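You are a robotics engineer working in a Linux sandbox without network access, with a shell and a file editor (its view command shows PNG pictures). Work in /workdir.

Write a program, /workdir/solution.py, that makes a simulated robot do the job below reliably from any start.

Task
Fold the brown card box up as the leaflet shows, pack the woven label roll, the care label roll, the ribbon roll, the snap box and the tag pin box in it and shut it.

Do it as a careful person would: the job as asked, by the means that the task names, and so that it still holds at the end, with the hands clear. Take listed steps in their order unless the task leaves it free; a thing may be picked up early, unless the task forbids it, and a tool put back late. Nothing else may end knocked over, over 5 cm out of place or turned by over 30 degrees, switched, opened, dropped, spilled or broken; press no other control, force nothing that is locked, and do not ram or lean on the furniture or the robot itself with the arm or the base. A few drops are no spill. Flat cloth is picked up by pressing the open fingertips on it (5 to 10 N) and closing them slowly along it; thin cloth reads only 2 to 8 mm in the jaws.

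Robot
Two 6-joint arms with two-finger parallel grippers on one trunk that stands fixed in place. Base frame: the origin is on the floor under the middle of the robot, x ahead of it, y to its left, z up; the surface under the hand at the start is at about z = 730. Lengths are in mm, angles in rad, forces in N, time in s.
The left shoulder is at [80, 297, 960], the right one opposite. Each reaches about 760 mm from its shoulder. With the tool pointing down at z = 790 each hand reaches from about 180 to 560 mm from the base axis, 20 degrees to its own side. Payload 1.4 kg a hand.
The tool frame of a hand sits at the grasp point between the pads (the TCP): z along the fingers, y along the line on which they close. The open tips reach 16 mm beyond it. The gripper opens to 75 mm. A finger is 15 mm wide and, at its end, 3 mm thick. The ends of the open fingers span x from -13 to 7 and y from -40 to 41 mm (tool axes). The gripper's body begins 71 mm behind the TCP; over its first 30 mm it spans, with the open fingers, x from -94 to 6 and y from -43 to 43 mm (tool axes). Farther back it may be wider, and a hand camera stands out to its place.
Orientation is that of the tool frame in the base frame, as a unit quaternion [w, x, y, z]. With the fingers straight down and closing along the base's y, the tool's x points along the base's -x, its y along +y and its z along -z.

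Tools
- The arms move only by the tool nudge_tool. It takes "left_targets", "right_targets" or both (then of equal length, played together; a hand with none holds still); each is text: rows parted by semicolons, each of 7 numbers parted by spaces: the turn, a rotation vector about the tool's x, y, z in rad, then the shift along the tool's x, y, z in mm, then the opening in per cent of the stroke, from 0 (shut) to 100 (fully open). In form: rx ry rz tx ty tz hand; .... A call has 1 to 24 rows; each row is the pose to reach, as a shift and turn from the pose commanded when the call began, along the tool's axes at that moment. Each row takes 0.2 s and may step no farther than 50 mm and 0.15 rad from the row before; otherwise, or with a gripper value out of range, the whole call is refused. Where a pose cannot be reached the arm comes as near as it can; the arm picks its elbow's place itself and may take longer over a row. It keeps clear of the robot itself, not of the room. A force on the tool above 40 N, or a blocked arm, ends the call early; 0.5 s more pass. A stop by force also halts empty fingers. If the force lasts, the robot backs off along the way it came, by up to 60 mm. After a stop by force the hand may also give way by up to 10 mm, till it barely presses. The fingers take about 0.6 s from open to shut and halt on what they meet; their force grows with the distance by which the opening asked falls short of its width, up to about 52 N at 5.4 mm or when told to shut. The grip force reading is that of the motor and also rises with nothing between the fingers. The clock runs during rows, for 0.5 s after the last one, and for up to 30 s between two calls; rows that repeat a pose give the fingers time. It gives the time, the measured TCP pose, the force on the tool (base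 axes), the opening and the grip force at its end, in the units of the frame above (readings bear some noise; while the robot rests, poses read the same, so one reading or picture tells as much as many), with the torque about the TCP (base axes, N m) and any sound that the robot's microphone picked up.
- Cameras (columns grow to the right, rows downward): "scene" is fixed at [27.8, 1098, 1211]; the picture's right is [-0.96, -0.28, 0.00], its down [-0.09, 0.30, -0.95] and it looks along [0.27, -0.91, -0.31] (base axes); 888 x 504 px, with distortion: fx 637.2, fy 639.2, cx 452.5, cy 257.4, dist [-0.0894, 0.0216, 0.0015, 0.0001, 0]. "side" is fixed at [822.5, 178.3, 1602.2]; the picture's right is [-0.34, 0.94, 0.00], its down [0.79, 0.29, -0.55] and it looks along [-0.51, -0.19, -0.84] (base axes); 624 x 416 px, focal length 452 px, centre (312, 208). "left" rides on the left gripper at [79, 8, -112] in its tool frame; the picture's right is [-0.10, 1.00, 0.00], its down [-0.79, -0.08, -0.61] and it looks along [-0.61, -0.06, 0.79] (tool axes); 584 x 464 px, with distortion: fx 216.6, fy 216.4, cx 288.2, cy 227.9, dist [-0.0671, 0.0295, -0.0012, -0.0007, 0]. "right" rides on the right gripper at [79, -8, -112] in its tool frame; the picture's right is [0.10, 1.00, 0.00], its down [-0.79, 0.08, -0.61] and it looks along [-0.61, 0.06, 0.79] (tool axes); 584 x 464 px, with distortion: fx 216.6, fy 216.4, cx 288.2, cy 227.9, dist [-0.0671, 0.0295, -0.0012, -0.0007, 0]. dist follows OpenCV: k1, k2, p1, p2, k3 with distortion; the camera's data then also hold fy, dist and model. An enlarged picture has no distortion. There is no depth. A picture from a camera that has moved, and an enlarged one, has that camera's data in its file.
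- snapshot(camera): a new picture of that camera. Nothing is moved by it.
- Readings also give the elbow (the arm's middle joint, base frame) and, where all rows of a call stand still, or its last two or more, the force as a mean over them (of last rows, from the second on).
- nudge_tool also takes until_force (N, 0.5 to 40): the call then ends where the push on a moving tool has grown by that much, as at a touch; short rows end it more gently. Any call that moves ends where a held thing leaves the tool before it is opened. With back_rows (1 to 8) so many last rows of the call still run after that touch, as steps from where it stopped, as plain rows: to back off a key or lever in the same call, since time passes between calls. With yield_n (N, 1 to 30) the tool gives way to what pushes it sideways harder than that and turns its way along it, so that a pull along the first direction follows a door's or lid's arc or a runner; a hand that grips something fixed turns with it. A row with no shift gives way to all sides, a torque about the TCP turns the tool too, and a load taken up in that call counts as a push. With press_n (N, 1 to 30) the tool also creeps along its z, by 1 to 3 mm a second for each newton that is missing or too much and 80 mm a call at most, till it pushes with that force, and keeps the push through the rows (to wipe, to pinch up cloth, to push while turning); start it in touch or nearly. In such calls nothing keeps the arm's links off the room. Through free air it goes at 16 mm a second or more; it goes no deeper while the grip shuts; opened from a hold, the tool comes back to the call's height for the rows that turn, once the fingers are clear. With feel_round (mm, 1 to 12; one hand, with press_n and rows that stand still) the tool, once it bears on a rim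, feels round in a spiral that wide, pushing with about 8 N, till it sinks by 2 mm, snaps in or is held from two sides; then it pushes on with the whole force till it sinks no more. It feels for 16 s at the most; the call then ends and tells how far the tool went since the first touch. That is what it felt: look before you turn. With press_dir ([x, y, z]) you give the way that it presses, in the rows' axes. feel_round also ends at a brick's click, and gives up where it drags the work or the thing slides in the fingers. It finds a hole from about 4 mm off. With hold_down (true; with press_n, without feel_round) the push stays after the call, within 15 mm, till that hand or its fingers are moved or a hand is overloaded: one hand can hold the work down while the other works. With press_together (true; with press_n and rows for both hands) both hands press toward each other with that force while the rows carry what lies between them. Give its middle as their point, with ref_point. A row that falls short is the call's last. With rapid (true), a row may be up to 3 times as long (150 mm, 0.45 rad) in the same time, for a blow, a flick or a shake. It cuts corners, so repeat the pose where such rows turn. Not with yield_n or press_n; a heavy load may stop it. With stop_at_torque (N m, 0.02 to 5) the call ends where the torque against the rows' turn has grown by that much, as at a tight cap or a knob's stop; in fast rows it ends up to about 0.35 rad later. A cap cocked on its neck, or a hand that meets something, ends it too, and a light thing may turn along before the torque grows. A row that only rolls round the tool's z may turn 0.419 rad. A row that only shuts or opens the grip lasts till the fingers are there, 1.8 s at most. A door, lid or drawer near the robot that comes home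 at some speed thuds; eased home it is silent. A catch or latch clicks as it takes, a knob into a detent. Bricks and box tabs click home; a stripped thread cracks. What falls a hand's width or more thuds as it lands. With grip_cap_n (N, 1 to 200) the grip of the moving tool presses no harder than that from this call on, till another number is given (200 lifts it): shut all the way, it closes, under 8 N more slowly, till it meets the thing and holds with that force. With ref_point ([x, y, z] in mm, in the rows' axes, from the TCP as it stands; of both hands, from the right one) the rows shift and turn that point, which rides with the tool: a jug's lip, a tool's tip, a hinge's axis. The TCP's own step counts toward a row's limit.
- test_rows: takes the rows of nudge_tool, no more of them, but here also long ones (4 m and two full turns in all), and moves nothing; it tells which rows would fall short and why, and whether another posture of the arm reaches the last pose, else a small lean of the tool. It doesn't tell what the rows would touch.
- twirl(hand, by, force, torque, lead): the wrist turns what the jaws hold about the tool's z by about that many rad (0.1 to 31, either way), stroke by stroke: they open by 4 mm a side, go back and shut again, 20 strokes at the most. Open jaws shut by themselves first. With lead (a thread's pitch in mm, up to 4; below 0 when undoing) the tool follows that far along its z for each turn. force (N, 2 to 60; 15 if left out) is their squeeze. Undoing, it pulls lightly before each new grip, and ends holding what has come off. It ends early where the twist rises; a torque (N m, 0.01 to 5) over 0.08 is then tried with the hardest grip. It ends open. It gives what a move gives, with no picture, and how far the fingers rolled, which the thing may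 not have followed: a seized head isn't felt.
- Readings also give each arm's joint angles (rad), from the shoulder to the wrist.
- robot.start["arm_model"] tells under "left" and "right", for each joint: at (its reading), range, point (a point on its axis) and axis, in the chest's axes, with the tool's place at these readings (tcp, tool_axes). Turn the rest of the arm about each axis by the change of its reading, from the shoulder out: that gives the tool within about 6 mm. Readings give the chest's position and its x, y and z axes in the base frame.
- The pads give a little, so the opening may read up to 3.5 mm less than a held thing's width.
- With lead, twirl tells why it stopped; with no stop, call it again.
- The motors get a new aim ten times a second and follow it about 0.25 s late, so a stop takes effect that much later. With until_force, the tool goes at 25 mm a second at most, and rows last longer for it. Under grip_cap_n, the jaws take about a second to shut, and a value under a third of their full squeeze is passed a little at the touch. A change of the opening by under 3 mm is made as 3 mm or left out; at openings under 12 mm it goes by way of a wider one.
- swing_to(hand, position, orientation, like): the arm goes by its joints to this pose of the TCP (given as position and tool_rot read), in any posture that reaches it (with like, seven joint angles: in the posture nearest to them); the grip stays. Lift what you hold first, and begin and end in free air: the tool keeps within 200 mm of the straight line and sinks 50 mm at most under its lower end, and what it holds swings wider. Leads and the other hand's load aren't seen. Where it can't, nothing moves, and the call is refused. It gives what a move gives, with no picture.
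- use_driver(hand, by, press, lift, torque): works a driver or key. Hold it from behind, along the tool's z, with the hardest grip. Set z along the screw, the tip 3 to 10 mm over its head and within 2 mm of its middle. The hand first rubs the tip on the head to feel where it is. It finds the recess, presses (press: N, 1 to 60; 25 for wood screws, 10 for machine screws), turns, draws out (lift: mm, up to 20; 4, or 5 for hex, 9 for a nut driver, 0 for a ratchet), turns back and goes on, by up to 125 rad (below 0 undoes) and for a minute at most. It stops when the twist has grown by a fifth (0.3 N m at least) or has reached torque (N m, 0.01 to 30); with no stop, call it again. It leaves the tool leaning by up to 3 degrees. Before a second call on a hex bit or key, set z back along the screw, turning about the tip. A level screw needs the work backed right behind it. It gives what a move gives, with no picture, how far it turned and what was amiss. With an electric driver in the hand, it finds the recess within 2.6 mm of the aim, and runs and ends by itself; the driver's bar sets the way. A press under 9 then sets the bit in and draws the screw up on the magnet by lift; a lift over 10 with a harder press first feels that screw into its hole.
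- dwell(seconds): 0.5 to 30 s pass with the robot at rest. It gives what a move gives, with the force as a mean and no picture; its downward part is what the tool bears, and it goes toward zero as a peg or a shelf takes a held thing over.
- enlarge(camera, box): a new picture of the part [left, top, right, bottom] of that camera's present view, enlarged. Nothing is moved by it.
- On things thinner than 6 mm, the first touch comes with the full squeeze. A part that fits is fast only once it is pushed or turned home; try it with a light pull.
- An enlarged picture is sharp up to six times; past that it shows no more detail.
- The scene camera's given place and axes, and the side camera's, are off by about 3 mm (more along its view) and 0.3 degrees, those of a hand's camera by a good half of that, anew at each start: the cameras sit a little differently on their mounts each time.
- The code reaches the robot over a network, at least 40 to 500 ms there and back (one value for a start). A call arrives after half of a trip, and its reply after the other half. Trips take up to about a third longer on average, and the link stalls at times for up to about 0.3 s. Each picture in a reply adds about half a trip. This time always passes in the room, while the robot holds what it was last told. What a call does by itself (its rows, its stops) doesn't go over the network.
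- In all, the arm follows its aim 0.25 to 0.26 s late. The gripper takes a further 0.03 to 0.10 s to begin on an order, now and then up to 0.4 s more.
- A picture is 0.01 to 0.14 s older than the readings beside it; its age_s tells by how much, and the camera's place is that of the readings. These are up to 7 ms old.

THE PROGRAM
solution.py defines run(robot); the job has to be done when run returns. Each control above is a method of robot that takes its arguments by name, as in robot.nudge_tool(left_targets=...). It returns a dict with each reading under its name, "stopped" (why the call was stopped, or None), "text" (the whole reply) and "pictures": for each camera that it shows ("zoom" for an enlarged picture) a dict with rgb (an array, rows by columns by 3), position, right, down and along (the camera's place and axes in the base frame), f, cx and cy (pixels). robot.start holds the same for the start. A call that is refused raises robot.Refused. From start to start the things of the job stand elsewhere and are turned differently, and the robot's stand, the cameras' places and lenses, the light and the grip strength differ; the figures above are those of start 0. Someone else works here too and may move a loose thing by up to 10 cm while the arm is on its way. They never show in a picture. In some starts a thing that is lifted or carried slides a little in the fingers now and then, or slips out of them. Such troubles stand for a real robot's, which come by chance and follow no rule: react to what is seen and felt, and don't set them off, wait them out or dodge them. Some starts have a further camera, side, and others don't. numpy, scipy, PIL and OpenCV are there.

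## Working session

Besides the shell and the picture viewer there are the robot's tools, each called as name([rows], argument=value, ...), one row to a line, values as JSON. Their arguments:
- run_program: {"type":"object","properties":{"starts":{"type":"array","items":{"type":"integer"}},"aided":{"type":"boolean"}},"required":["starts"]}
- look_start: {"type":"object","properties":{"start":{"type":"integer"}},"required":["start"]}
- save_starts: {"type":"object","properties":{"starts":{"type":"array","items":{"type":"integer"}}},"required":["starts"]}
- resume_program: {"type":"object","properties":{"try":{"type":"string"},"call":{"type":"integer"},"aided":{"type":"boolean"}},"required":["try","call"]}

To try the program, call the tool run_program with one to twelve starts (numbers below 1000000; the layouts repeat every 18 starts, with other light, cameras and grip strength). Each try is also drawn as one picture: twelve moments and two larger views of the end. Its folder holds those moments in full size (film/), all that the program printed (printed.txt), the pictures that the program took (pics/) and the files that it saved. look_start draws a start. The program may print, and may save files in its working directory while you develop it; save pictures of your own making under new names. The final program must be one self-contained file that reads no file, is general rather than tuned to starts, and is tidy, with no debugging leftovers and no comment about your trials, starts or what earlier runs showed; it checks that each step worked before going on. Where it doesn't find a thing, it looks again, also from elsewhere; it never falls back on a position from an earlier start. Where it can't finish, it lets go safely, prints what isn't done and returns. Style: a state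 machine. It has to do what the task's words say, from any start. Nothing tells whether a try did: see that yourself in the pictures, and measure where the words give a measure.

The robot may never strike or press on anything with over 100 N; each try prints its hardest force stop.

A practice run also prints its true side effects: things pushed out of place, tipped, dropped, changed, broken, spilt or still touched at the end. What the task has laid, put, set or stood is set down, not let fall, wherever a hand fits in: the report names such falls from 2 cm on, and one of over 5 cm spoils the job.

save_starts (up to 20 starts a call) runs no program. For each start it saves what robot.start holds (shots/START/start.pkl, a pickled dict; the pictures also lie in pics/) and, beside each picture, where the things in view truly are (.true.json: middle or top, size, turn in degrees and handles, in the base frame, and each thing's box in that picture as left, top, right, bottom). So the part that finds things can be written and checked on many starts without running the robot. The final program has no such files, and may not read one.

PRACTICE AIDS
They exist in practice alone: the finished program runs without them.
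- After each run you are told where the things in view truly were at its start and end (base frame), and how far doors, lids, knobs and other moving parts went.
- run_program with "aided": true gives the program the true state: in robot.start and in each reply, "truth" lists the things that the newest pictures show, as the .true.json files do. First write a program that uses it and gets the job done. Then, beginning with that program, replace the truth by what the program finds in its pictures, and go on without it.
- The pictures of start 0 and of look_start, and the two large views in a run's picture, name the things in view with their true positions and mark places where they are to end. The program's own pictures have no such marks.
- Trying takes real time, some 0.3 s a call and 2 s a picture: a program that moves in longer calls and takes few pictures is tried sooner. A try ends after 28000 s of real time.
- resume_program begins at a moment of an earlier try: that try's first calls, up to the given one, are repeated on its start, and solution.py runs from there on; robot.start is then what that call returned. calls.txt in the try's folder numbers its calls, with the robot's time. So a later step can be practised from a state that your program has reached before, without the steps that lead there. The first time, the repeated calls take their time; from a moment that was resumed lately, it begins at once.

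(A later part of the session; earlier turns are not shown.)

```bash
cd /workdir && cat src/6_*.py | head -520
```

```text
"§ Folding"
"# A grip says where along a crease a hand works, how it leans along the crease (a tangent), which of its two possible rolls it has, and how far it tilts to get under a panel's edge."
Grip=namedtuple('Grip','station lean roll tilt',defaults=[0])
"# For a panel that is prised off the table: its depth, the moment that folds it (N mm), and the places along its crease to work at."
Leaf=namedtuple('Leaf','depth moment stations')
LEAVES={'right side':Leaf(45.2,250,(-25,0,25)),'left side':Leaf(45.2,250,(-25,0,25)),'right wing':Leaf(36.5,195,(0,13,26)),'left wing':Leaf(36.5,195,(0,-13,-26)),'flap':Leaf(36.7,230,(-55,-25,0,25,55))}
LEANS=(-0.3,-0.15,0,0.15,0.3)
def grips(stations,leans=LEANS,tilts=(0,)): return[Grip(*values) for values in product(stations,leans,(1,-1),tilts)]
def grip_cost(grip): return 80*grip.lean**2+abs(grip.station)/15
def finger(crease,grip,x,z,force=None,width=0,tilt=0,outer=False):
    """The step that puts one fingertip's inner edge at (x, z) in a crease's frame, pushing with force (x, z).

    The finger is the one nearer to the parent panel's middle, or else the outer one.
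    """
    along=unit([tilt,grip.lean,-1]);closing=unit(np.array([1,0,0])-along*along[0])
    edge=np.array([x,grip.station,z+6*abs(grip.lean)]);centre=edge+closing*width/2*(-1 if outer else 1)
    pose=crease@axes_frame(grip.roll*closing,along,centre-16*along)
    force=None if force is None else crease[:3,:3]@[force[0],0,force[1]]
    return Step(pose,width,force,apply(crease,[x,grip.station,z]))
def astride(crease,grip,angle,depth,width,offset=0):
    """The step with the jaws astride a panel that stands at an angle, the TCP at depth from its crease."""
    c,s=cos_sin(angle);normal=np.array([-s,0,c])
    centre=depth*np.array([c,0,s])+[0,grip.station,0]+offset*normal
    return Step(crease@axes_frame(grip.roll*normal,-unit([c,grip.lean,s]),centre),width)
LAG=np.array([7,7,0.05])
def slide_box(cell,goal):
    """Slide and turn the box towards a pose, with one fingertip pressed on each of its ends."""
    belief=cell.belief;flat=belief.angle('front')<4
    fronts=product((-55,0,55),(-140,) if flat else(-20,15));backs=product((-45,0,45),(165,200))
    ends=[(list(fronts),9 if flat else 6),(list(backs),9 if flat else 12)]
    def way(choice,start,end,n):
        spot,hand,out,side,force=choice;poses=np.linspace(start,end,n)
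        return[pressing(leaning(hand,apply(box_frame(pose),[*spot,HALF_CARD]),out,MIRROR[hand]*side),force) for pose in poses]
    def key_steps(choice):
        steps=way(choice,start,end,2);return steps+[steps[0].up(60)]
    start=belief.part('box');change=np.r_[goal[:2]-start[:2],wrap(goal[2]-start[2])];obstacles=belief.standing()
    change+=np.clip(change/3,-LAG,LAG)
    for part in(1,0.6,0.3):
        end=start+part*change;options=[[],[]]
        for found,(spots,force) in zip(options,ends):
            spots=[spot for spot in spots if min(apply(box_frame(pose),[*spot,0])[0] for pose in(start,end))>cell.near_edge+10]
            for hand in HANDS:
                choices=[c for c in product(spots,[hand],(0,0.25,0.5),(0,0.25),[force]) if cell.rate(hand,key_steps(c)[::2],obstacles)[0]>3]
                found+=cell.options(choices,key_steps,lambda c:abs(c[0][0])/10+(10*c[2]+5*c[3])-abs(c[0][1])/10,(),[hand])
            found.sort(key=lambda option:-option.value)
        if all(found and found[0].slack>5 for found in options): break
    choices={option.hand:option.choice for option in cell.team(*options)[:2]}
    cell.travel({hand:key_steps(choice)[-1] for hand,choice in choices.items()});cell.look(*HANDS)
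    start=belief.part('box');n=int(max(np.hypot(*(end-start)[:2])/14,abs(end-start)[2]/0.06))+3
    ways={hand:way(choice,start,end,n) for hand,choice in choices.items()};drag={}
    cell.move_both({hand:[steps[0].up(10),steps[0].slack(),steps[0]] for hand,steps in ways.items()},hold=1)
    for hand,steps in ways.items():
        run=tip_of(steps[-1].pose)-tip_of(steps[0].pose);drag[hand]=0.42*choices[hand][-1]*run/max(np.linalg.norm(run),25)
    cell.move_both({hand:[step.adding(drag[hand]) for step in steps[1:]] for hand,steps in ways.items()},150,hold=1)
    for _ in range(3):
        lags={hand:(tip_of(ways[hand][-1].pose)-tip_of(cell.pose(hand)))[:2] for hand in HANDS}
        if max(map(np.linalg.norm,lags.values()))<9: break
        for hand in HANDS:
            give=compliance(hand,cell.joints(hand),tip_of(cell.pose(hand)))[:2,:2]
            drag[hand][:2]+=0.8*np.linalg.solve(give,lags[hand])
            drag[hand]*=min(1,0.7*choices[hand][-1]/np.linalg.norm(drag[hand]))
        cell.move_both({hand:[ways[hand][-1].adding(drag[hand])] for hand in HANDS},hold=1)
    release={}
    for hand in HANDS:
        pose=raised(cell.pose(hand),ways[hand][-1].pose[2,3]-cell.pose(hand)[2,3]);press=pressing(pose,choices[hand][-1])
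        cell.wanted[hand]=cell.wanted[hand]._replace(q=belief.motor_angles(hand,pose))
        release[hand]=[press,press,press.slack(),press.up(10),press.up(65)]
    cell.move_both(release);belief.expect('box',end-np.clip((end-start)/4,-LAG,LAG),LAG)
def tow_box(cell,goal):
    """Take the locked front wall by its faces, and draw the box to a pose."""
    belief=cell.belief;wall=inverse(belief.box())@belief.crease('front');start=belief.part('box')
    def at(grip,pose,width): return astride(box_frame(pose)@wall,grip,90,41,width,3)
    def key_steps(grip): return[step for pose in(start,goal) for step in(at(grip,pose,34),at(grip,pose,34).up(50))]
    goal=np.r_[goal[:2],start[2]+wrap(goal[2]-start[2])];choices=grips((-30,0,30),(-0.5,-0.25,0,0.25,0.5))
    plan=cell.best(cell.options(choices,key_steps,lambda grip:30*grip.lean**2+abs(grip.station)/10,np.zeros((0,3))))
    hand,grip=plan.hand,plan.choice
    cell.approach(hand,at(grip,start,34),height=50);start=belief.part('box')
    cell.move(hand,[at(grip,start,34)],hold=1);cell.move(hand,[at(grip,start,0)],hold=5,grip_cap_n=20)
    if cell.opening(hand)<3: raise Trouble('the front wall was missed')
    cell.move(hand,[at(grip,pose,0) for pose in np.linspace(start,goal,4)[1:]],70,0.3)
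    end=at(grip,goal,34);end=end._replace(pose=cell.creep(hand,end._replace(width=0))@end.pose)
    cell.move(hand,[end]*4+[end.up(60)]);belief.expect('box',goal,LAG)
def prise(cell,name):
    """Break a flat panel's crease: one finger stands on its parent, the other lifts the panel's edge."""
    belief=cell.belief;crease=belief.crease(name);depth,_,stations=LEAVES[name]
    inset=min(25,66-depth);pinch=13 if name in SIDES else 15 if name in WINGS else 18;pivot=11
    def stand(grip,tilt,width,jaws,press=0,share=0,z=HALF_CARD):
        step=finger(crease,grip,-inset,z,(-min(4,pinch/4) if press and not jaws else 0,-press),width,np.tan(np.radians(tilt)))
        point=apply(crease,[share*width-inset,grip.station+6*np.sign(grip.lean),0])
        return step._replace(width=jaws,point=point)
    def key_steps(grip): return[stand(grip,-2,OPEN,OPEN,PRESS,0.2),stand(grip,12,62,62,PRESS),stand(grip,-2,OPEN,OPEN,z=55)]
    choices=grips(stations+(-48,48)*(name in SIDES),(-0.25,-0.15,-0.07,0,0.07,0.15,0.25))
    plan=cell.best(cell.options(choices,key_steps,lambda grip:abs(grip.station)/15+90*abs(grip.lean),cell.obstacles()))
    hand,grip=plan.hand,plan.choice;level=-2.6-cell.variety*cell.random.uniform(0,0.15)
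    cell.approach(hand,stand(grip,level,OPEN,OPEN),height=55);crease=belief.crease(name)
    crease=cell.creep(hand,stand(grip,level,OPEN,OPEN,z=10))@crease
    cell.move(hand,[stand(grip,level,OPEN,OPEN),stand(grip,level,OPEN,OPEN,6,0.4)],40,hold=1)
    crease=belief.crease(name);cell.move(hand,[stand(grip,level,OPEN,OPEN,PRESS,0.4)],40,hold=1)
    held=False
    for again in(True,False):
        cell.move(hand,[stand(grip,level,inset+depth,0,PRESS,0.45)],40,hold=4,grip_cap_n=9)
        cell.move(hand,[stand(grip,level,inset+depth,0,PRESS,0.2)],40,hold=1,grip_cap_n=pinch)
        caught=cell.opening(hand);inset=float(np.clip(caught-depth,15,38))
        rock=[stand(grip,tilt,caught-tilt/4,0,PRESS) for tilt in np.linspace(level,pivot,5)[1:]]
        cell.move(hand,rock,60,0.4,hold=2);holds=cell.opening(hand)>max(depth+3,caught-10);held|=holds
        opened=rock[-1]._replace(width=OPEN)
        if not(again and holds and inset<OPEN-depth-7): break
        cell.move(hand,[opened,stand(grip,pivot,OPEN,OPEN,PRESS),stand(grip,level,OPEN,OPEN,PRESS,0.4)],40,0.2,hold=1)
    away=[opened,opened._replace(force=opened.force/2),stand(grip,pivot,OPEN,OPEN,5),stand(grip,pivot,OPEN,OPEN,z=10),stand(grip,0,OPEN,OPEN,z=60)]
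    cell.move(hand,away,90,0.4);belief.expect(name,7*held,5)
    return held
def bend(cell,name,final):
    """Push a prised panel over to an angle, or flat on its parent, while the other hand holds the box."""
    belief=cell.belief;crease=belief.crease(name);depth,moment,stations=LEAVES[name]
    bite=7.5 if name in SIDES else 10;reach=depth-bite;first=max(0,belief.angle(name));width=OPEN if first<40 else 50;flatten=final>150
    def at(grip,x,z,force=None):
        return finger(crease,grip,x,z,force,width,-np.interp(x/depth,[0.4,0.9],[0.12,grip.tilt]),outer=True)
    def heave(grip,angle):
        """While the panel is low, it is friction on its edge that takes it up."""
        c,s=cos_sin(angle);push=np.interp(angle,[15,35],[1.6,1.2]);lift=(min(1,(angle-first+2)/14)-push*s)/c
        return at(grip,depth*c,low+depth*(s-cos_sin(first)[1]),moment/depth*np.array([-push,lift]))
    def arc(grip,angle):
        m=moment*(1 if first<25 else np.clip((angle-first+15)/(0.67*first+25),0.1,1));c,s=cos_sin(angle)
        if angle<90:
            push=m*np.interp(angle,[10,50,78,90],[1.45/depth,1/depth,0.8/depth,0.8/reach])
            return at(grip,depth*c+HALF_CARD*s,min(depth*s-min(bite,9),reach),(-push,0.3*m/depth*c))
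        push=m/reach*np.interp(angle,[90,120,150],[0.82,0.7,0.3])
        return at(grip,reach*c+HALF_CARD*s,reach*s-HALF_CARD*c,(-push,m/reach*c))
    def angle_at(point):
        x,_,z=apply(inverse(crease),point)
        return np.degrees(np.arccos(min(1,(x-1.2)/depth)) if x>1.2 else np.arctan2(max(z,1),x)+HALF_CARD/reach)
    def flat(grip,angle=165,force=24,slant=14):
        c,s=cos_sin(slant);return arc(grip,angle).slack().adding(force*(1 if name in SIDES else 0.8)*crease[:3,:3]@[-s,0,-c])
    def key_steps(grip):
        return[heave(grip,first) if first<25 else at(grip,outside,low,(-7,0)),arc(grip,100),at(grip,10,85),flat(grip) if flatten else arc(grip,final+25)]
    c,s=cos_sin(first);outside,low=max(0,depth*c)+9,-HALF_CARD if first<25 else min(depth*s-bite-2,reach-1)
    moving=[NAMES[i] for i in CARRIED[name]];obstacles=cell.obstacles(skip=moving)
    choices=grips(stations,tilts=(0.12,0.2) if first<25 else(0.12,))
    workers=cell.options(choices,key_steps,lambda grip:grip_cost(grip)-25*grip.tilt,obstacles)
    if name=='flap': spots={(x,y):(170-y)/2 for x in(-55,-30,0,30,55) for y in(130,150,170)}
    else:
        sideways={-50:0,50:0,**({-85:12,85:12} if name in SIDES else{})}
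        spots={tuple(apply(inverse(belief.box())@crease,[-x,y,0])[:2]):cost for x in(95,130,165) for y,cost in sideways.items()}
    helpers=cell.holders(spots,obstacles,moment/depth*crease[:3,0],cost_of=spots.get)
    worker,helper,_=cell.team(workers,helpers);hand,grip=worker.hand,worker.choice
    hold_down=cell.approach(hand,at(grip,outside,low),pressing(helper.choice[0]));crease=belief.crease(name)
    cell.descend(hand,[at(grip,outside,low+8*(first<25))],hold_down)
    if first<25:
        touch=at(grip,outside,low,(0,-5));cell.move(hand,[touch.slack(),touch._replace(force=touch.force/2),touch],20,hold=1)
        crease=raised(crease,np.clip(cell.reached(hand,touch)[2]-touch.point[2]+0.5,-6,6))
        shove=[at(grip,outside-9,low,(-part*moment/depth,-2.5)) for part in(0.5,1,1.6,1.6)]
        cell.braced(hand,shove+[heave(grip,angle) for angle in np.arange(first,36,2.5)],hold_down,speed=30)
    target=min(final,122 if name in SIDES else 145);angle=swing(cell,hand,hold_down,crease,lambda angle:arc(grip,angle),angle_at,max(first,35),target)
    away=[at(grip,0,depth+8 if angle>110 else reach),at(grip,30,depth+5),at(grip,30,85)]
    if flatten and angle>target-15:
        presses=[flat(grip,133,8,40)]*(name in SIDES)+[flat(grip,143,12,27),flat(grip,150,23,21),flat(grip,165,24,13)]
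        cell.braced(hand,presses,hold_down,speed=12,hold=5);angle=168
        away=[at(grip,-reach,6),at(grip,-0.6*reach,reach)]+away
    cell.braced(hand,away,hold_down);cell.let_go(OTHER[hand])
    belief.expect(name,max(first,sprung_back(angle)),6)
def sprung_back(angle): return 0.6*(angle-10)
def swing(cell,hand,hold_down,crease,arc,angle_at,angle,final):
    """Swing a panel along an arc, pushing the harder the more it lags. Returns the angle that it reached."""
    extra=np.zeros(2);goal=angle
    def directions(angle):
        c,s=cos_sin(max(angle,75));return crease[:3,:3]@np.array([[-s,c],[0,0],[c,s]])
    for _ in range(int((final-angle)/20)+7):
        previous,goal=goal,min(final,max(angle+20,goal-5))
        way=np.linspace(max(min(previous,goal),angle),goal,4)[1:]
        cell.braced(hand,[arc(a).adding(directions(a)@extra) for a in way],hold_down,speed=60)
        step=arc(goal);point=cell.reached(hand,step);angle=angle_at(point)
        if angle>final-7: break
        axes=directions((angle+goal)/2);give=axes.T@compliance(hand,cell.joints(hand),point)@axes
        change=np.linalg.solve(give,axes.T@(step.point-point))*[1,0.5*(angle>35)]
        extra=np.clip(extra+change,[-6,-2.5],[6,2.5])
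    return angle
"# Points on the shut fingers, from the middle of their tips."
SHUT_FINGERS=np.array([(6-t*(12+0.85*d),y*(1.5+0.14*d),-d) for d in range(0,57,8) for t in(0,0.25,0.5,0.75,1) for y in(1,-1)])
def fold_ear(cell,name,final):
    """Sweep an ear of a standing side inwards with shut fingers, lifting it so that it clears the floor."""
    belief=cell.belief;crease=belief.crease(name);depth=58 if 'front' in name else 52;reach=depth-11
    sx,sy=(1 if 'right' in name else -1),(-1 if 'front' in name else 1)
    upright=belief.crease(name,{PANELS[name].parent:90});first=belief.angle(name)
    def contact(choice,angle,crease):
        """Rotation and tip of the hand, the ear's normal, how the push would tip the side, and its lever."""
        R=rot_z(choice[1]*np.radians(angle)*sx*sy)@choice[0];c,s=cos_sin(angle)
        outward,normal=crease[:3,:3]@[c,0,s],crease[:3,:3]@[-s,0,c];up=np.sign(crease[2,1])*crease[:3,1]
        points=SHUT_FINGERS@R.T;lever,lead,height=reach+points@outward,points@normal,11+points@up
        touching=(lever<depth+2)&(height<46-np.maximum(0,lever-depth+20)/2)
        front=lead[touching].max();touching&=lead>front-0.7
        tip=crease[:3,3]+reach*outward-12*up-normal*(front+HALF_CARD);tip[2]=max(tip[2],TABLE+11)
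        return R,tip,normal,c*(height/np.maximum(lever,5))[touching].max(),lever[touching].min()
    def at(choice,angle,force=0,gap=0):
        R,tip,normal=contact(choice,angle,crease)[:3];lift=np.interp(angle,[-5,25,70,120],[0,1,1,0])*UP
< truncated lines 195-230 >
...]*2+[at(leave,30)]*3+[at(leave,30).up(60)],100)
    belief.expect(name,leave-2,3);belief.loosen('box',[6,6,0.03])
def plan_front(cell,key_steps,rows,counter):
    crease=cell.belief.crease('front');obstacles=cell.obstacles(skip=FRONT_WALL)
    workers=cell.options(grips((-15,0,15)),key_steps,lambda grip:abs(grip.station)/5+120*abs(grip.lean),obstacles)
    worker,helper,_=cell.team(workers,cell.holders(product((-35,0,35),rows),obstacles,counter*crease[:3,0]))
    return worker.hand,worker.choice,pressing(helper.choice[0])
def lift_front(cell,fully):
    """Push on the edge of the flat front wall: a little way to break its creases, or fully upright."""
    belief=cell.belief;crease=belief.crease('front');span,lift,shove=95.5,4.1,10.5
    def at(grip,x,z,force=None): return finger(crease,grip,x,z,force,60,-0.12,outer=True)
    def chord(grip,angle,push):
        c,s=cos_sin(angle);return at(grip,(span-1)*c,(span-1)*s-HALF_CARD,(-push,(lift*min(1,angle/17)-push*s)/c))
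    def arc(grip,angle):
        c,s=cos_sin(angle);return at(grip,(span-1)*c+2*s,0.9*(span-1)*s-4,(-lift*(1.7-0.6*s),0.3*lift*c))
    def key_steps(grip): return[at(grip,span,0,(-7,0)),arc(grip,90) if fully else chord(grip,25,shove),at(grip,span+8,60)]
    hand,grip,hold_down=plan_front(cell,key_steps,(30,45),4)
    hold_down=cell.approach(hand,at(grip,span+9,0),hold_down);crease=belief.crease('front')
    cell.descend(hand,[at(grip,span+9,8),at(grip,span+9,0,(0,-2))],hold_down)
    cell.braced(hand,[at(grip,span,0,(-5,-2))],hold_down,0.8,30,hold=1)
    if fully:
        cell.move(hand,[arc(grip,angle) for angle in range(6,61,3)],60)
        cell.follow(hand,[[arc(grip,angle) for angle in angles] for angles in((68,76,84),(88,92))],5,14);cell.stay(hand,5)
        cell.move(hand,[arc(grip,75),at(grip,55,72),at(grip,85,70),at(grip,85,125)],100)
    else:
        way=[chord(grip,angle,shove) for angle in[*np.linspace(2,25,13)]+[25]*5]
        cell.move(hand,[at(grip,span,0,(-shove,-1))]*3+way+[chord(grip,25,8)],60)
        cell.move(hand,[chord(grip,17,6),chord(grip,8,3),at(grip,span+12,8),at(grip,span+14,60)])
    cell.let_go(OTHER[hand])
    for name in FRONT_WALL: belief.expect(name,48 if fully and name=='front' else 1,5 if fully else 2)
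    for name in SIDES+EARS[:2]: belief.loosen(name,3*fully)
def front_point(angles,depth,offset=0):
    """A point (x, z) at some depth on the inner wall, and that wall's normal."""
    c,s=cos_sin(np.cumsum(angles));normal=np.array([-s[2],c[2]])
    return np.array([45,6.7,depth])@np.c_[c,s]-offset*normal,normal
LOCKED=dict(zip(FRONT_WALL+SIDES+EARS[:2],(89.4,88,91,90,90,89.6,89.6)))
def roll_front(cell):
    """Raise the front wall, roll the inner wall down behind it with one finger, and pinch the two together.

    Leaning the pinch inwards then drives the inner finger down, and with it the tabs into their slots.
    """
    belief=cell.belief;crease=belief.crease('front');front,top,inner=(belief.angle(name) for name in FRONT_WALL)
    def at(grip,z,force=None,width=52,tilt=0,x=2.5):
        """The outer finger is at x, the inner one at height z."""
        return finger(crease,grip,x-width/np.hypot(1,tilt),z,force,width,-tilt)
    def pinch(grip,z,width,down=0,lean=0.08): return at(grip,z,(0,-down),max(width,9),-lean)._replace(width=width)
    def on_inner(grip,angles,force):
        (x,z),normal=front_point(angles,33,2);return finger(crease,grip,x,z,force*normal,52,-0.55)
    def way_up(grip):
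        if front>80: return[at(grip,26,None,40,x=12)]
        if top+inner>50: return[at(grip,58,(push,0),tilt=0.55,x=x) for x,push in((85,0),(32,0),(2.5,-4))]
        start=np.array([front,0.8*(top+inner),0.2*(top+inner)]);upright=np.r_[91,start[1:]+[10,6]]
        way=[*np.linspace(start,upright,6),*np.linspace(upright,(91,62,12),4)[1:]]
        return[on_inner(grip,start-[14,0,0],0)]+[on_inner(grip,angles,min(4.5,1.5+i/2)) for i,angles in enumerate(way)]
    def key_steps(grip):
        way=way_up(grip);return[way[0],way[-1],pinch(grip,16,12,15,0.3),way[0].up(45)]
    hand,grip,hold_down=plan_front(cell,key_steps,(20,38),3)
    hold_down=cell.approach(hand,way_up(grip)[0],hold_down,45);crease=belief.crease('front')
    cell.descend(hand,way_up(grip)[:1],hold_down,3*crease[:3,0]);down=0
    if front<=80:
        cell.clicks=0
        over=[at(grip,z,(-2.5,-4),width,tilt) for z,width,tilt in((50,48,0.42),(42,44,0.28),(35,41,0.14),(28,38,0))]
        down=4-cell.follow(hand,[way_up(grip)[1:],over],5,7,2,60)[2]
    for width in(32,26,21,16,11,3):
        step=pinch(grip,np.interp(width,[17,38],[14,25]),width,down)
        cell.move(hand,[step],30,hold=2,grip_cap_n=55);down=np.clip(down+0.2*(cell.reached(hand,step)-step.point)[2],0,9)
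    z=np.clip(tip_of(cell.pose(hand))[2]-crease[2,3],8,25)
    for lean in(0.2,0.3,0.38):
        cell.move(hand,[pinch(grip,z,3,15,lean)],hold=2)
        if cell.clicks>1: break
    opened=pinch(grip,z,9,0,lean)._replace(width=30);cell.move(hand,[pinch(grip,z,3,4,lean)],hold=1)
    cell.move(hand,[opened]*3+[at(grip,z+5,None,26,x=10),at(grip,80,None,26,x=10)]);cell.let_go(OTHER[hand])
    for name,angle in LOCKED.items():
        if cell.clicks or name in FRONT_WALL: belief.expect(name,angle,0.7 if cell.clicks else 4)
def seat_front(cell):
    """Press on the locked front wall with the fingertips across it, so that its top is level."""
    def seat(choice):
        crease=cell.belief.crease('front');station,lean,roll=choice
        return pressing(tool(apply(crease,[-4,station,47]),lean*crease[:3,1]-UP,roll*crease[:3,0]),20)
    def key_steps(choice): return[seat(choice),seat(choice).up(45)]
    choices=product((-25,0,25),(-0.2,0,0.2),(1,-1))
    plan=cell.best(cell.options(choices,key_steps,lambda c:abs(c[0])/10+20*abs(c[1]),cell.obstacles(skip=FRONT_WALL)))
    hand=plan.hand;cell.approach(hand,seat(plan.choice),height=45);press=seat(plan.choice)
    press=press._replace(pose=cell.creep(hand,press.up(7))@press.pose)
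    cell.move(hand,[press._replace(force=press.force*part) for part in(0,0.25,0.5,0.75,1)],hold=3);cell.let_go(hand)
def lift_back(cell):
    """Lift the lid by a wing, so that the back wall's crease takes a set."""
    belief=cell.belief;highest=54
    def at(choice,angle,width=0):
        name,tilt,roll=choice;lid=min(0.55*angle,4);axes=belief.crease('back')[:3,:3]
        centre=apply(belief.crease(name,{'back':angle,'lid':lid}),[0,0,24])
        c,s=cos_sin(tilt+0.36*(angle+lid));pose=axes_frame(roll*axes[:,1],axes@[s,0,-c],centre)
        c,s=cos_sin(angle+lid-15)
        return Step(pose,width,4.2*min(1,angle/12)*axes@[-s,0,c],centre)
    def key_steps(choice): return[at(choice,0,30),at(choice,highest,30),at(choice,0,30).up(50)]
    workers=[]
    for name in WINGS:
        later=belief.standing({'back':highest,'lid':8},[name])
        found=cell.options(product([name],(-15,0,10),(1,-1)),key_steps,lambda choice:abs(choice[1])/5,cell.obstacles(skip=[name]))
        workers+=[option for option in found if cell.rate(option.hand,key_steps(option.choice)[1:2],later)[0]>0]
    helpers=cell.holders(product((-55,-30,0,30,55),(-25,5)),cell.obstacles())
    worker,helper,_=cell.team(sorted(workers,key=lambda option:-option.value),helpers);hand,choice=worker.hand,worker.choice
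    hold_down=cell.approach(hand,at(choice,0,34),pressing(helper.choice[0]),55)
    cell.descend(hand,[at(choice,0,34)],hold_down);cell.move(hand,[at(choice,0)],hold=3,grip_cap_n=18)
    cell.move(hand,[at(choice,angle) for angle in np.linspace(4,highest,15)],hold=2)
    rest=at(choice,sprung_back(highest),34).slack()
    cell.move(hand,[at(choice,0.75*highest),rest._replace(width=0),rest,rest,rest,rest.back(45)]);cell.let_go(OTHER[hand])
    belief.expect('back',27,6);belief.expect('lid',0,3);belief.expect(choice[0],90,3)
def press_lid(cell):
    """Press a lid home whose flap and wings are inside."""
    belief=cell.belief;height=apply(belief.crease('flap'),[-20,0,-HALF_CARD])[2]-TABLE-HALF_CARD
    plan=cell.best(cell.holders(product((-20,0,20),(-40,)),cell.obstacles(),z=height));hand=plan.hand
    over=pressing(plan.choice[0]);cell.approach(hand,over,height=50);home=pressing(raised(over.pose,46.6-height),18)
    cell.move(hand,[over.up(3),home.slack(),home],40,hold=4);cell.let_go(hand)
    for name,angle in(('back',88),('lid',92),('flap',87)): belief.expect(name,angle,2)
def lid_point(back,lid,depth,offset=HALF_CARD):
    """A point (x, z) at some depth on the lid's outside in the back crease's frame, and the lid's normal."""
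    c,s=cos_sin(back+lid);normal=np.array([-s,c])
    return 45.1*np.array(cos_sin(back))+depth*np.array([c,s])-offset*normal,normal
TUCKED=117
class Lid:
    """The steps with which one hand pushes the lid over and the other one tucks in its flap."""
    def __init__(self,cell):
        self.cell=cell;self.back,self.lid,self.flap=(cell.belief.angle(name) for name in('back','lid','flap'))
        self.bowed=self.lid+0.7*(15+0.67*self.lid)*(self.lid<25);self.is_down=self.back+self.lid>145
    def push(self,grip,back,lid,moment,gap=0,more=(0,0)):
        """On the lid's outside; past upright the jaws open, so that the rear finger backs the back wall."""
        crease=self.cell.belief.crease('back')
        if back+lid<75:
            (x,z),normal=lid_point(back,lid,123);force=moment/123*unit(normal*[1,0.5])*(1+0.8*normal[1])
            return finger(crease,grip,x+gap-1,z-27,force,0,-0.35)
        over=np.clip((back+lid-100)/27,0,1);depth=100-30*over;(x,z),normal=lid_point(back,lid,depth)
        force=moment/depth*(normal-[0,0.45*abs(normal[0])*over])*[1-0.4*over,1]+more
        return finger(crease,grip,x+gap+3,z,force,OPEN*over,-0.35-0.23*over)
    def rise(self,grip):
        angles=np.linspace(self.back,90,int((90-self.back)/4)+2);shares=np.minimum(1,(angles-self.back+6)/(0.67*self.back+15))
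        return[self.push(grip,back,self.lid+share*(self.bowed-self.lid),300*share) for back,share in zip(angles,shares)]
    def tuck(self,grip,lid,flap,gap=0):
        c,s=cos_sin(90+lid+flap);normal=np.array([-s,c])
        x,z=lid_point(90,lid,123,0)[0]+24*np.array([c,s])-(HALF_CARD+gap)*normal
        force=7*np.clip((flap-self.flap+8)/(0.67*self.flap+18),0,1)*(gap==0)
        return finger(self.cell.belief.crease('back'),grip,x-3,max(z,49),force*normal,0,0.45)
    def hold_down(self,grip,force=20):
        """On top of the front wall, leaning away from the lid."""
        return finger(self.cell.belief.crease('back'),grip,-129.5,46.5,(0,-force),0,0.55)
    def take_up(self,shutting):
        """Plan both hands, hover, look and come down. Returns the pushing hand and both grips."""
        cell=self.cell;counter=5*cell.belief.crease('back')[:3,0]
        def pushes(grip):
            steps=[self.push(grip,self.back,self.lid,0,12),self.push(grip,90,self.bowed,300)]
            return[self.push(grip,90,88,370,0,(0,-12)),self.push(grip,90,37,370)]*shutting+steps
        def ready(grip): return self.tuck(grip,66,self.flap,30) if self.is_down else self.hold_down(grip)
        def helps(grip):
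            steps=[self.tuck(grip,66,self.flap,14),self.tuck(grip,68,TUCKED),self.tuck(grip,77,TUCKED)]
            return[ready(grip).adding(counter)]+steps*shutting
        leans=(-0.3,0,0.3);swept=cell.obstacles({'back':91,'lid':66 if shutting else 15},FRONT_WALL+('flap',))
        workers=cell.options(grips((-60,-30,0,30,60),leans),pushes,grip_cost,cell.obstacles(skip=COVER),alone=int(shutting))
        worker,helper,_=cell.team(workers,cell.options(grips((-40,-20,0,20,40),leans),helps,grip_cost,swept))
        hand,grip,hold=worker.hand,worker.choice,helper.choice
        cell.travel({hand:self.push(grip,self.back,self.lid,0,25).up(70),OTHER[hand]:ready(hold).up(55)});cell.look(*HANDS)
        cell.descend(hand,[self.push(grip,self.back,self.lid,0,gap).up(8*self.is_down) for gap in(20,4)],ready(hold))
        if not self.is_down: cell.braced(hand,self.rise(grip),self.hold_down(hold),1.8)
        return hand,grip,hold
    def raise_back(self):
        """Stand the back wall up. It leans out again until the lid holds it."""
        cell=self.cell;hand,grip,hold=self.take_up(False);cell.stay(hand,5)
        clear=self.push(grip,44,8,0,22)
        cell.braced(hand,[self.push(grip,70,8,150),self.push(grip,50,6,0),clear,clear.up(70)],self.hold_down(hold),1.8,100)
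        cell.let_go(OTHER[hand]);cell.belief.expect('back',46,4);cell.belief.expect('lid',1,3)
    def shut(self):
        """Push the lid over, bend its flap in behind the front wall, and press it home."""
        cell=self.cell;belief=cell.belief;hand,grip,hold=self.take_up(True);helper=OTHER[hand]
        for first,last,share,press in((self.bowed,30,1.2,20),(max(34,self.bowed),50,1,15)):
            if first<last:
                way=[self.push(grip,90,lid,345) for lid in np.linspace(first,last,6)]
                cell.braced(hand,way,self.hold_down(hold,press),share,60)
        if not self.is_down:
            cell.move(helper,[self.hold_down(hold,2),self.hold_down(hold).up(8),self.tuck(hold,66,self.flap,30)])
        inward=belief.crease('back')[:3,0];ways={hand:-UP,helper:inward};extra=dict.fromkeys(HANDS,0)
        def steer(lids,flaps,tries,moment=320):
            """Both hands go on together, and each makes up for its lag."""
            for attempt in range(tries):
                steps={hand:[self.push(grip,90,lid,moment).adding(-extra[hand]*UP) for lid in lids]}
                if flaps:
                    steps[helper]=[self.tuck(hold,*angles).adding(extra[helper]*inward) for angles in zip(lids,flaps)]
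                    steps[hand]=[push.adding(-0.8*(tuck.force@inward)*inward) for push,tuck in zip(*steps.values())]
                cell.move_both({side:way[-1:] if attempt else way for side,way in steps.items()},50,hold=1)
                lags={side:(way[-1].point-cell.reached(side,way[-1]))@ways[side] for side,way in steps.items()}
                if max(map(abs,lags.values()))<2.5: break
                for side,lag in lags.items(): extra[side]=np.clip(extra[side]+np.clip(0.3*lag,-2.5,2.5),-5,6)
        if not self.is_down:
            steer((54,58,62,66),None,3);belief.expect('back',90.5,1);belief.expect('lid',66,4)
            cell.settle_on([cell.snapshot(helper)],0.2)
            cell.move(helper,[self.tuck(hold,66,self.flap,gap) for gap in(14,3)],60)
            steer([66]*4,[*np.linspace(self.flap,100,4)],2);steer((67,68),(110,TUCKED),3)
        else: steer((69,69,69),(85,100,TUCKED),5,0)
        steer((74,77,79),[TUCKED]*3,2)
        away=[self.tuck(hold,79,95,8),self.tuck(hold,75,90,20),self.tuck(hold,75,90,40).up(40)]
        pushes=[self.push(grip,90,lid,340,0,(0,-down)) for lid,down in((80,1),(84,4),(91,9))]
        cell.move_both({helper:away,hand:pushes},50,hold=5)
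        free=Step(frame(p=4*belief.crease('back')[:3,0])@cell.aim(hand))
        cell.move(hand,[free,free.back(20),free.back(90)],50)
        for name,angle in(('back',88),('lid',92),('flap',87)): belief.expect(name,angle,2)
```

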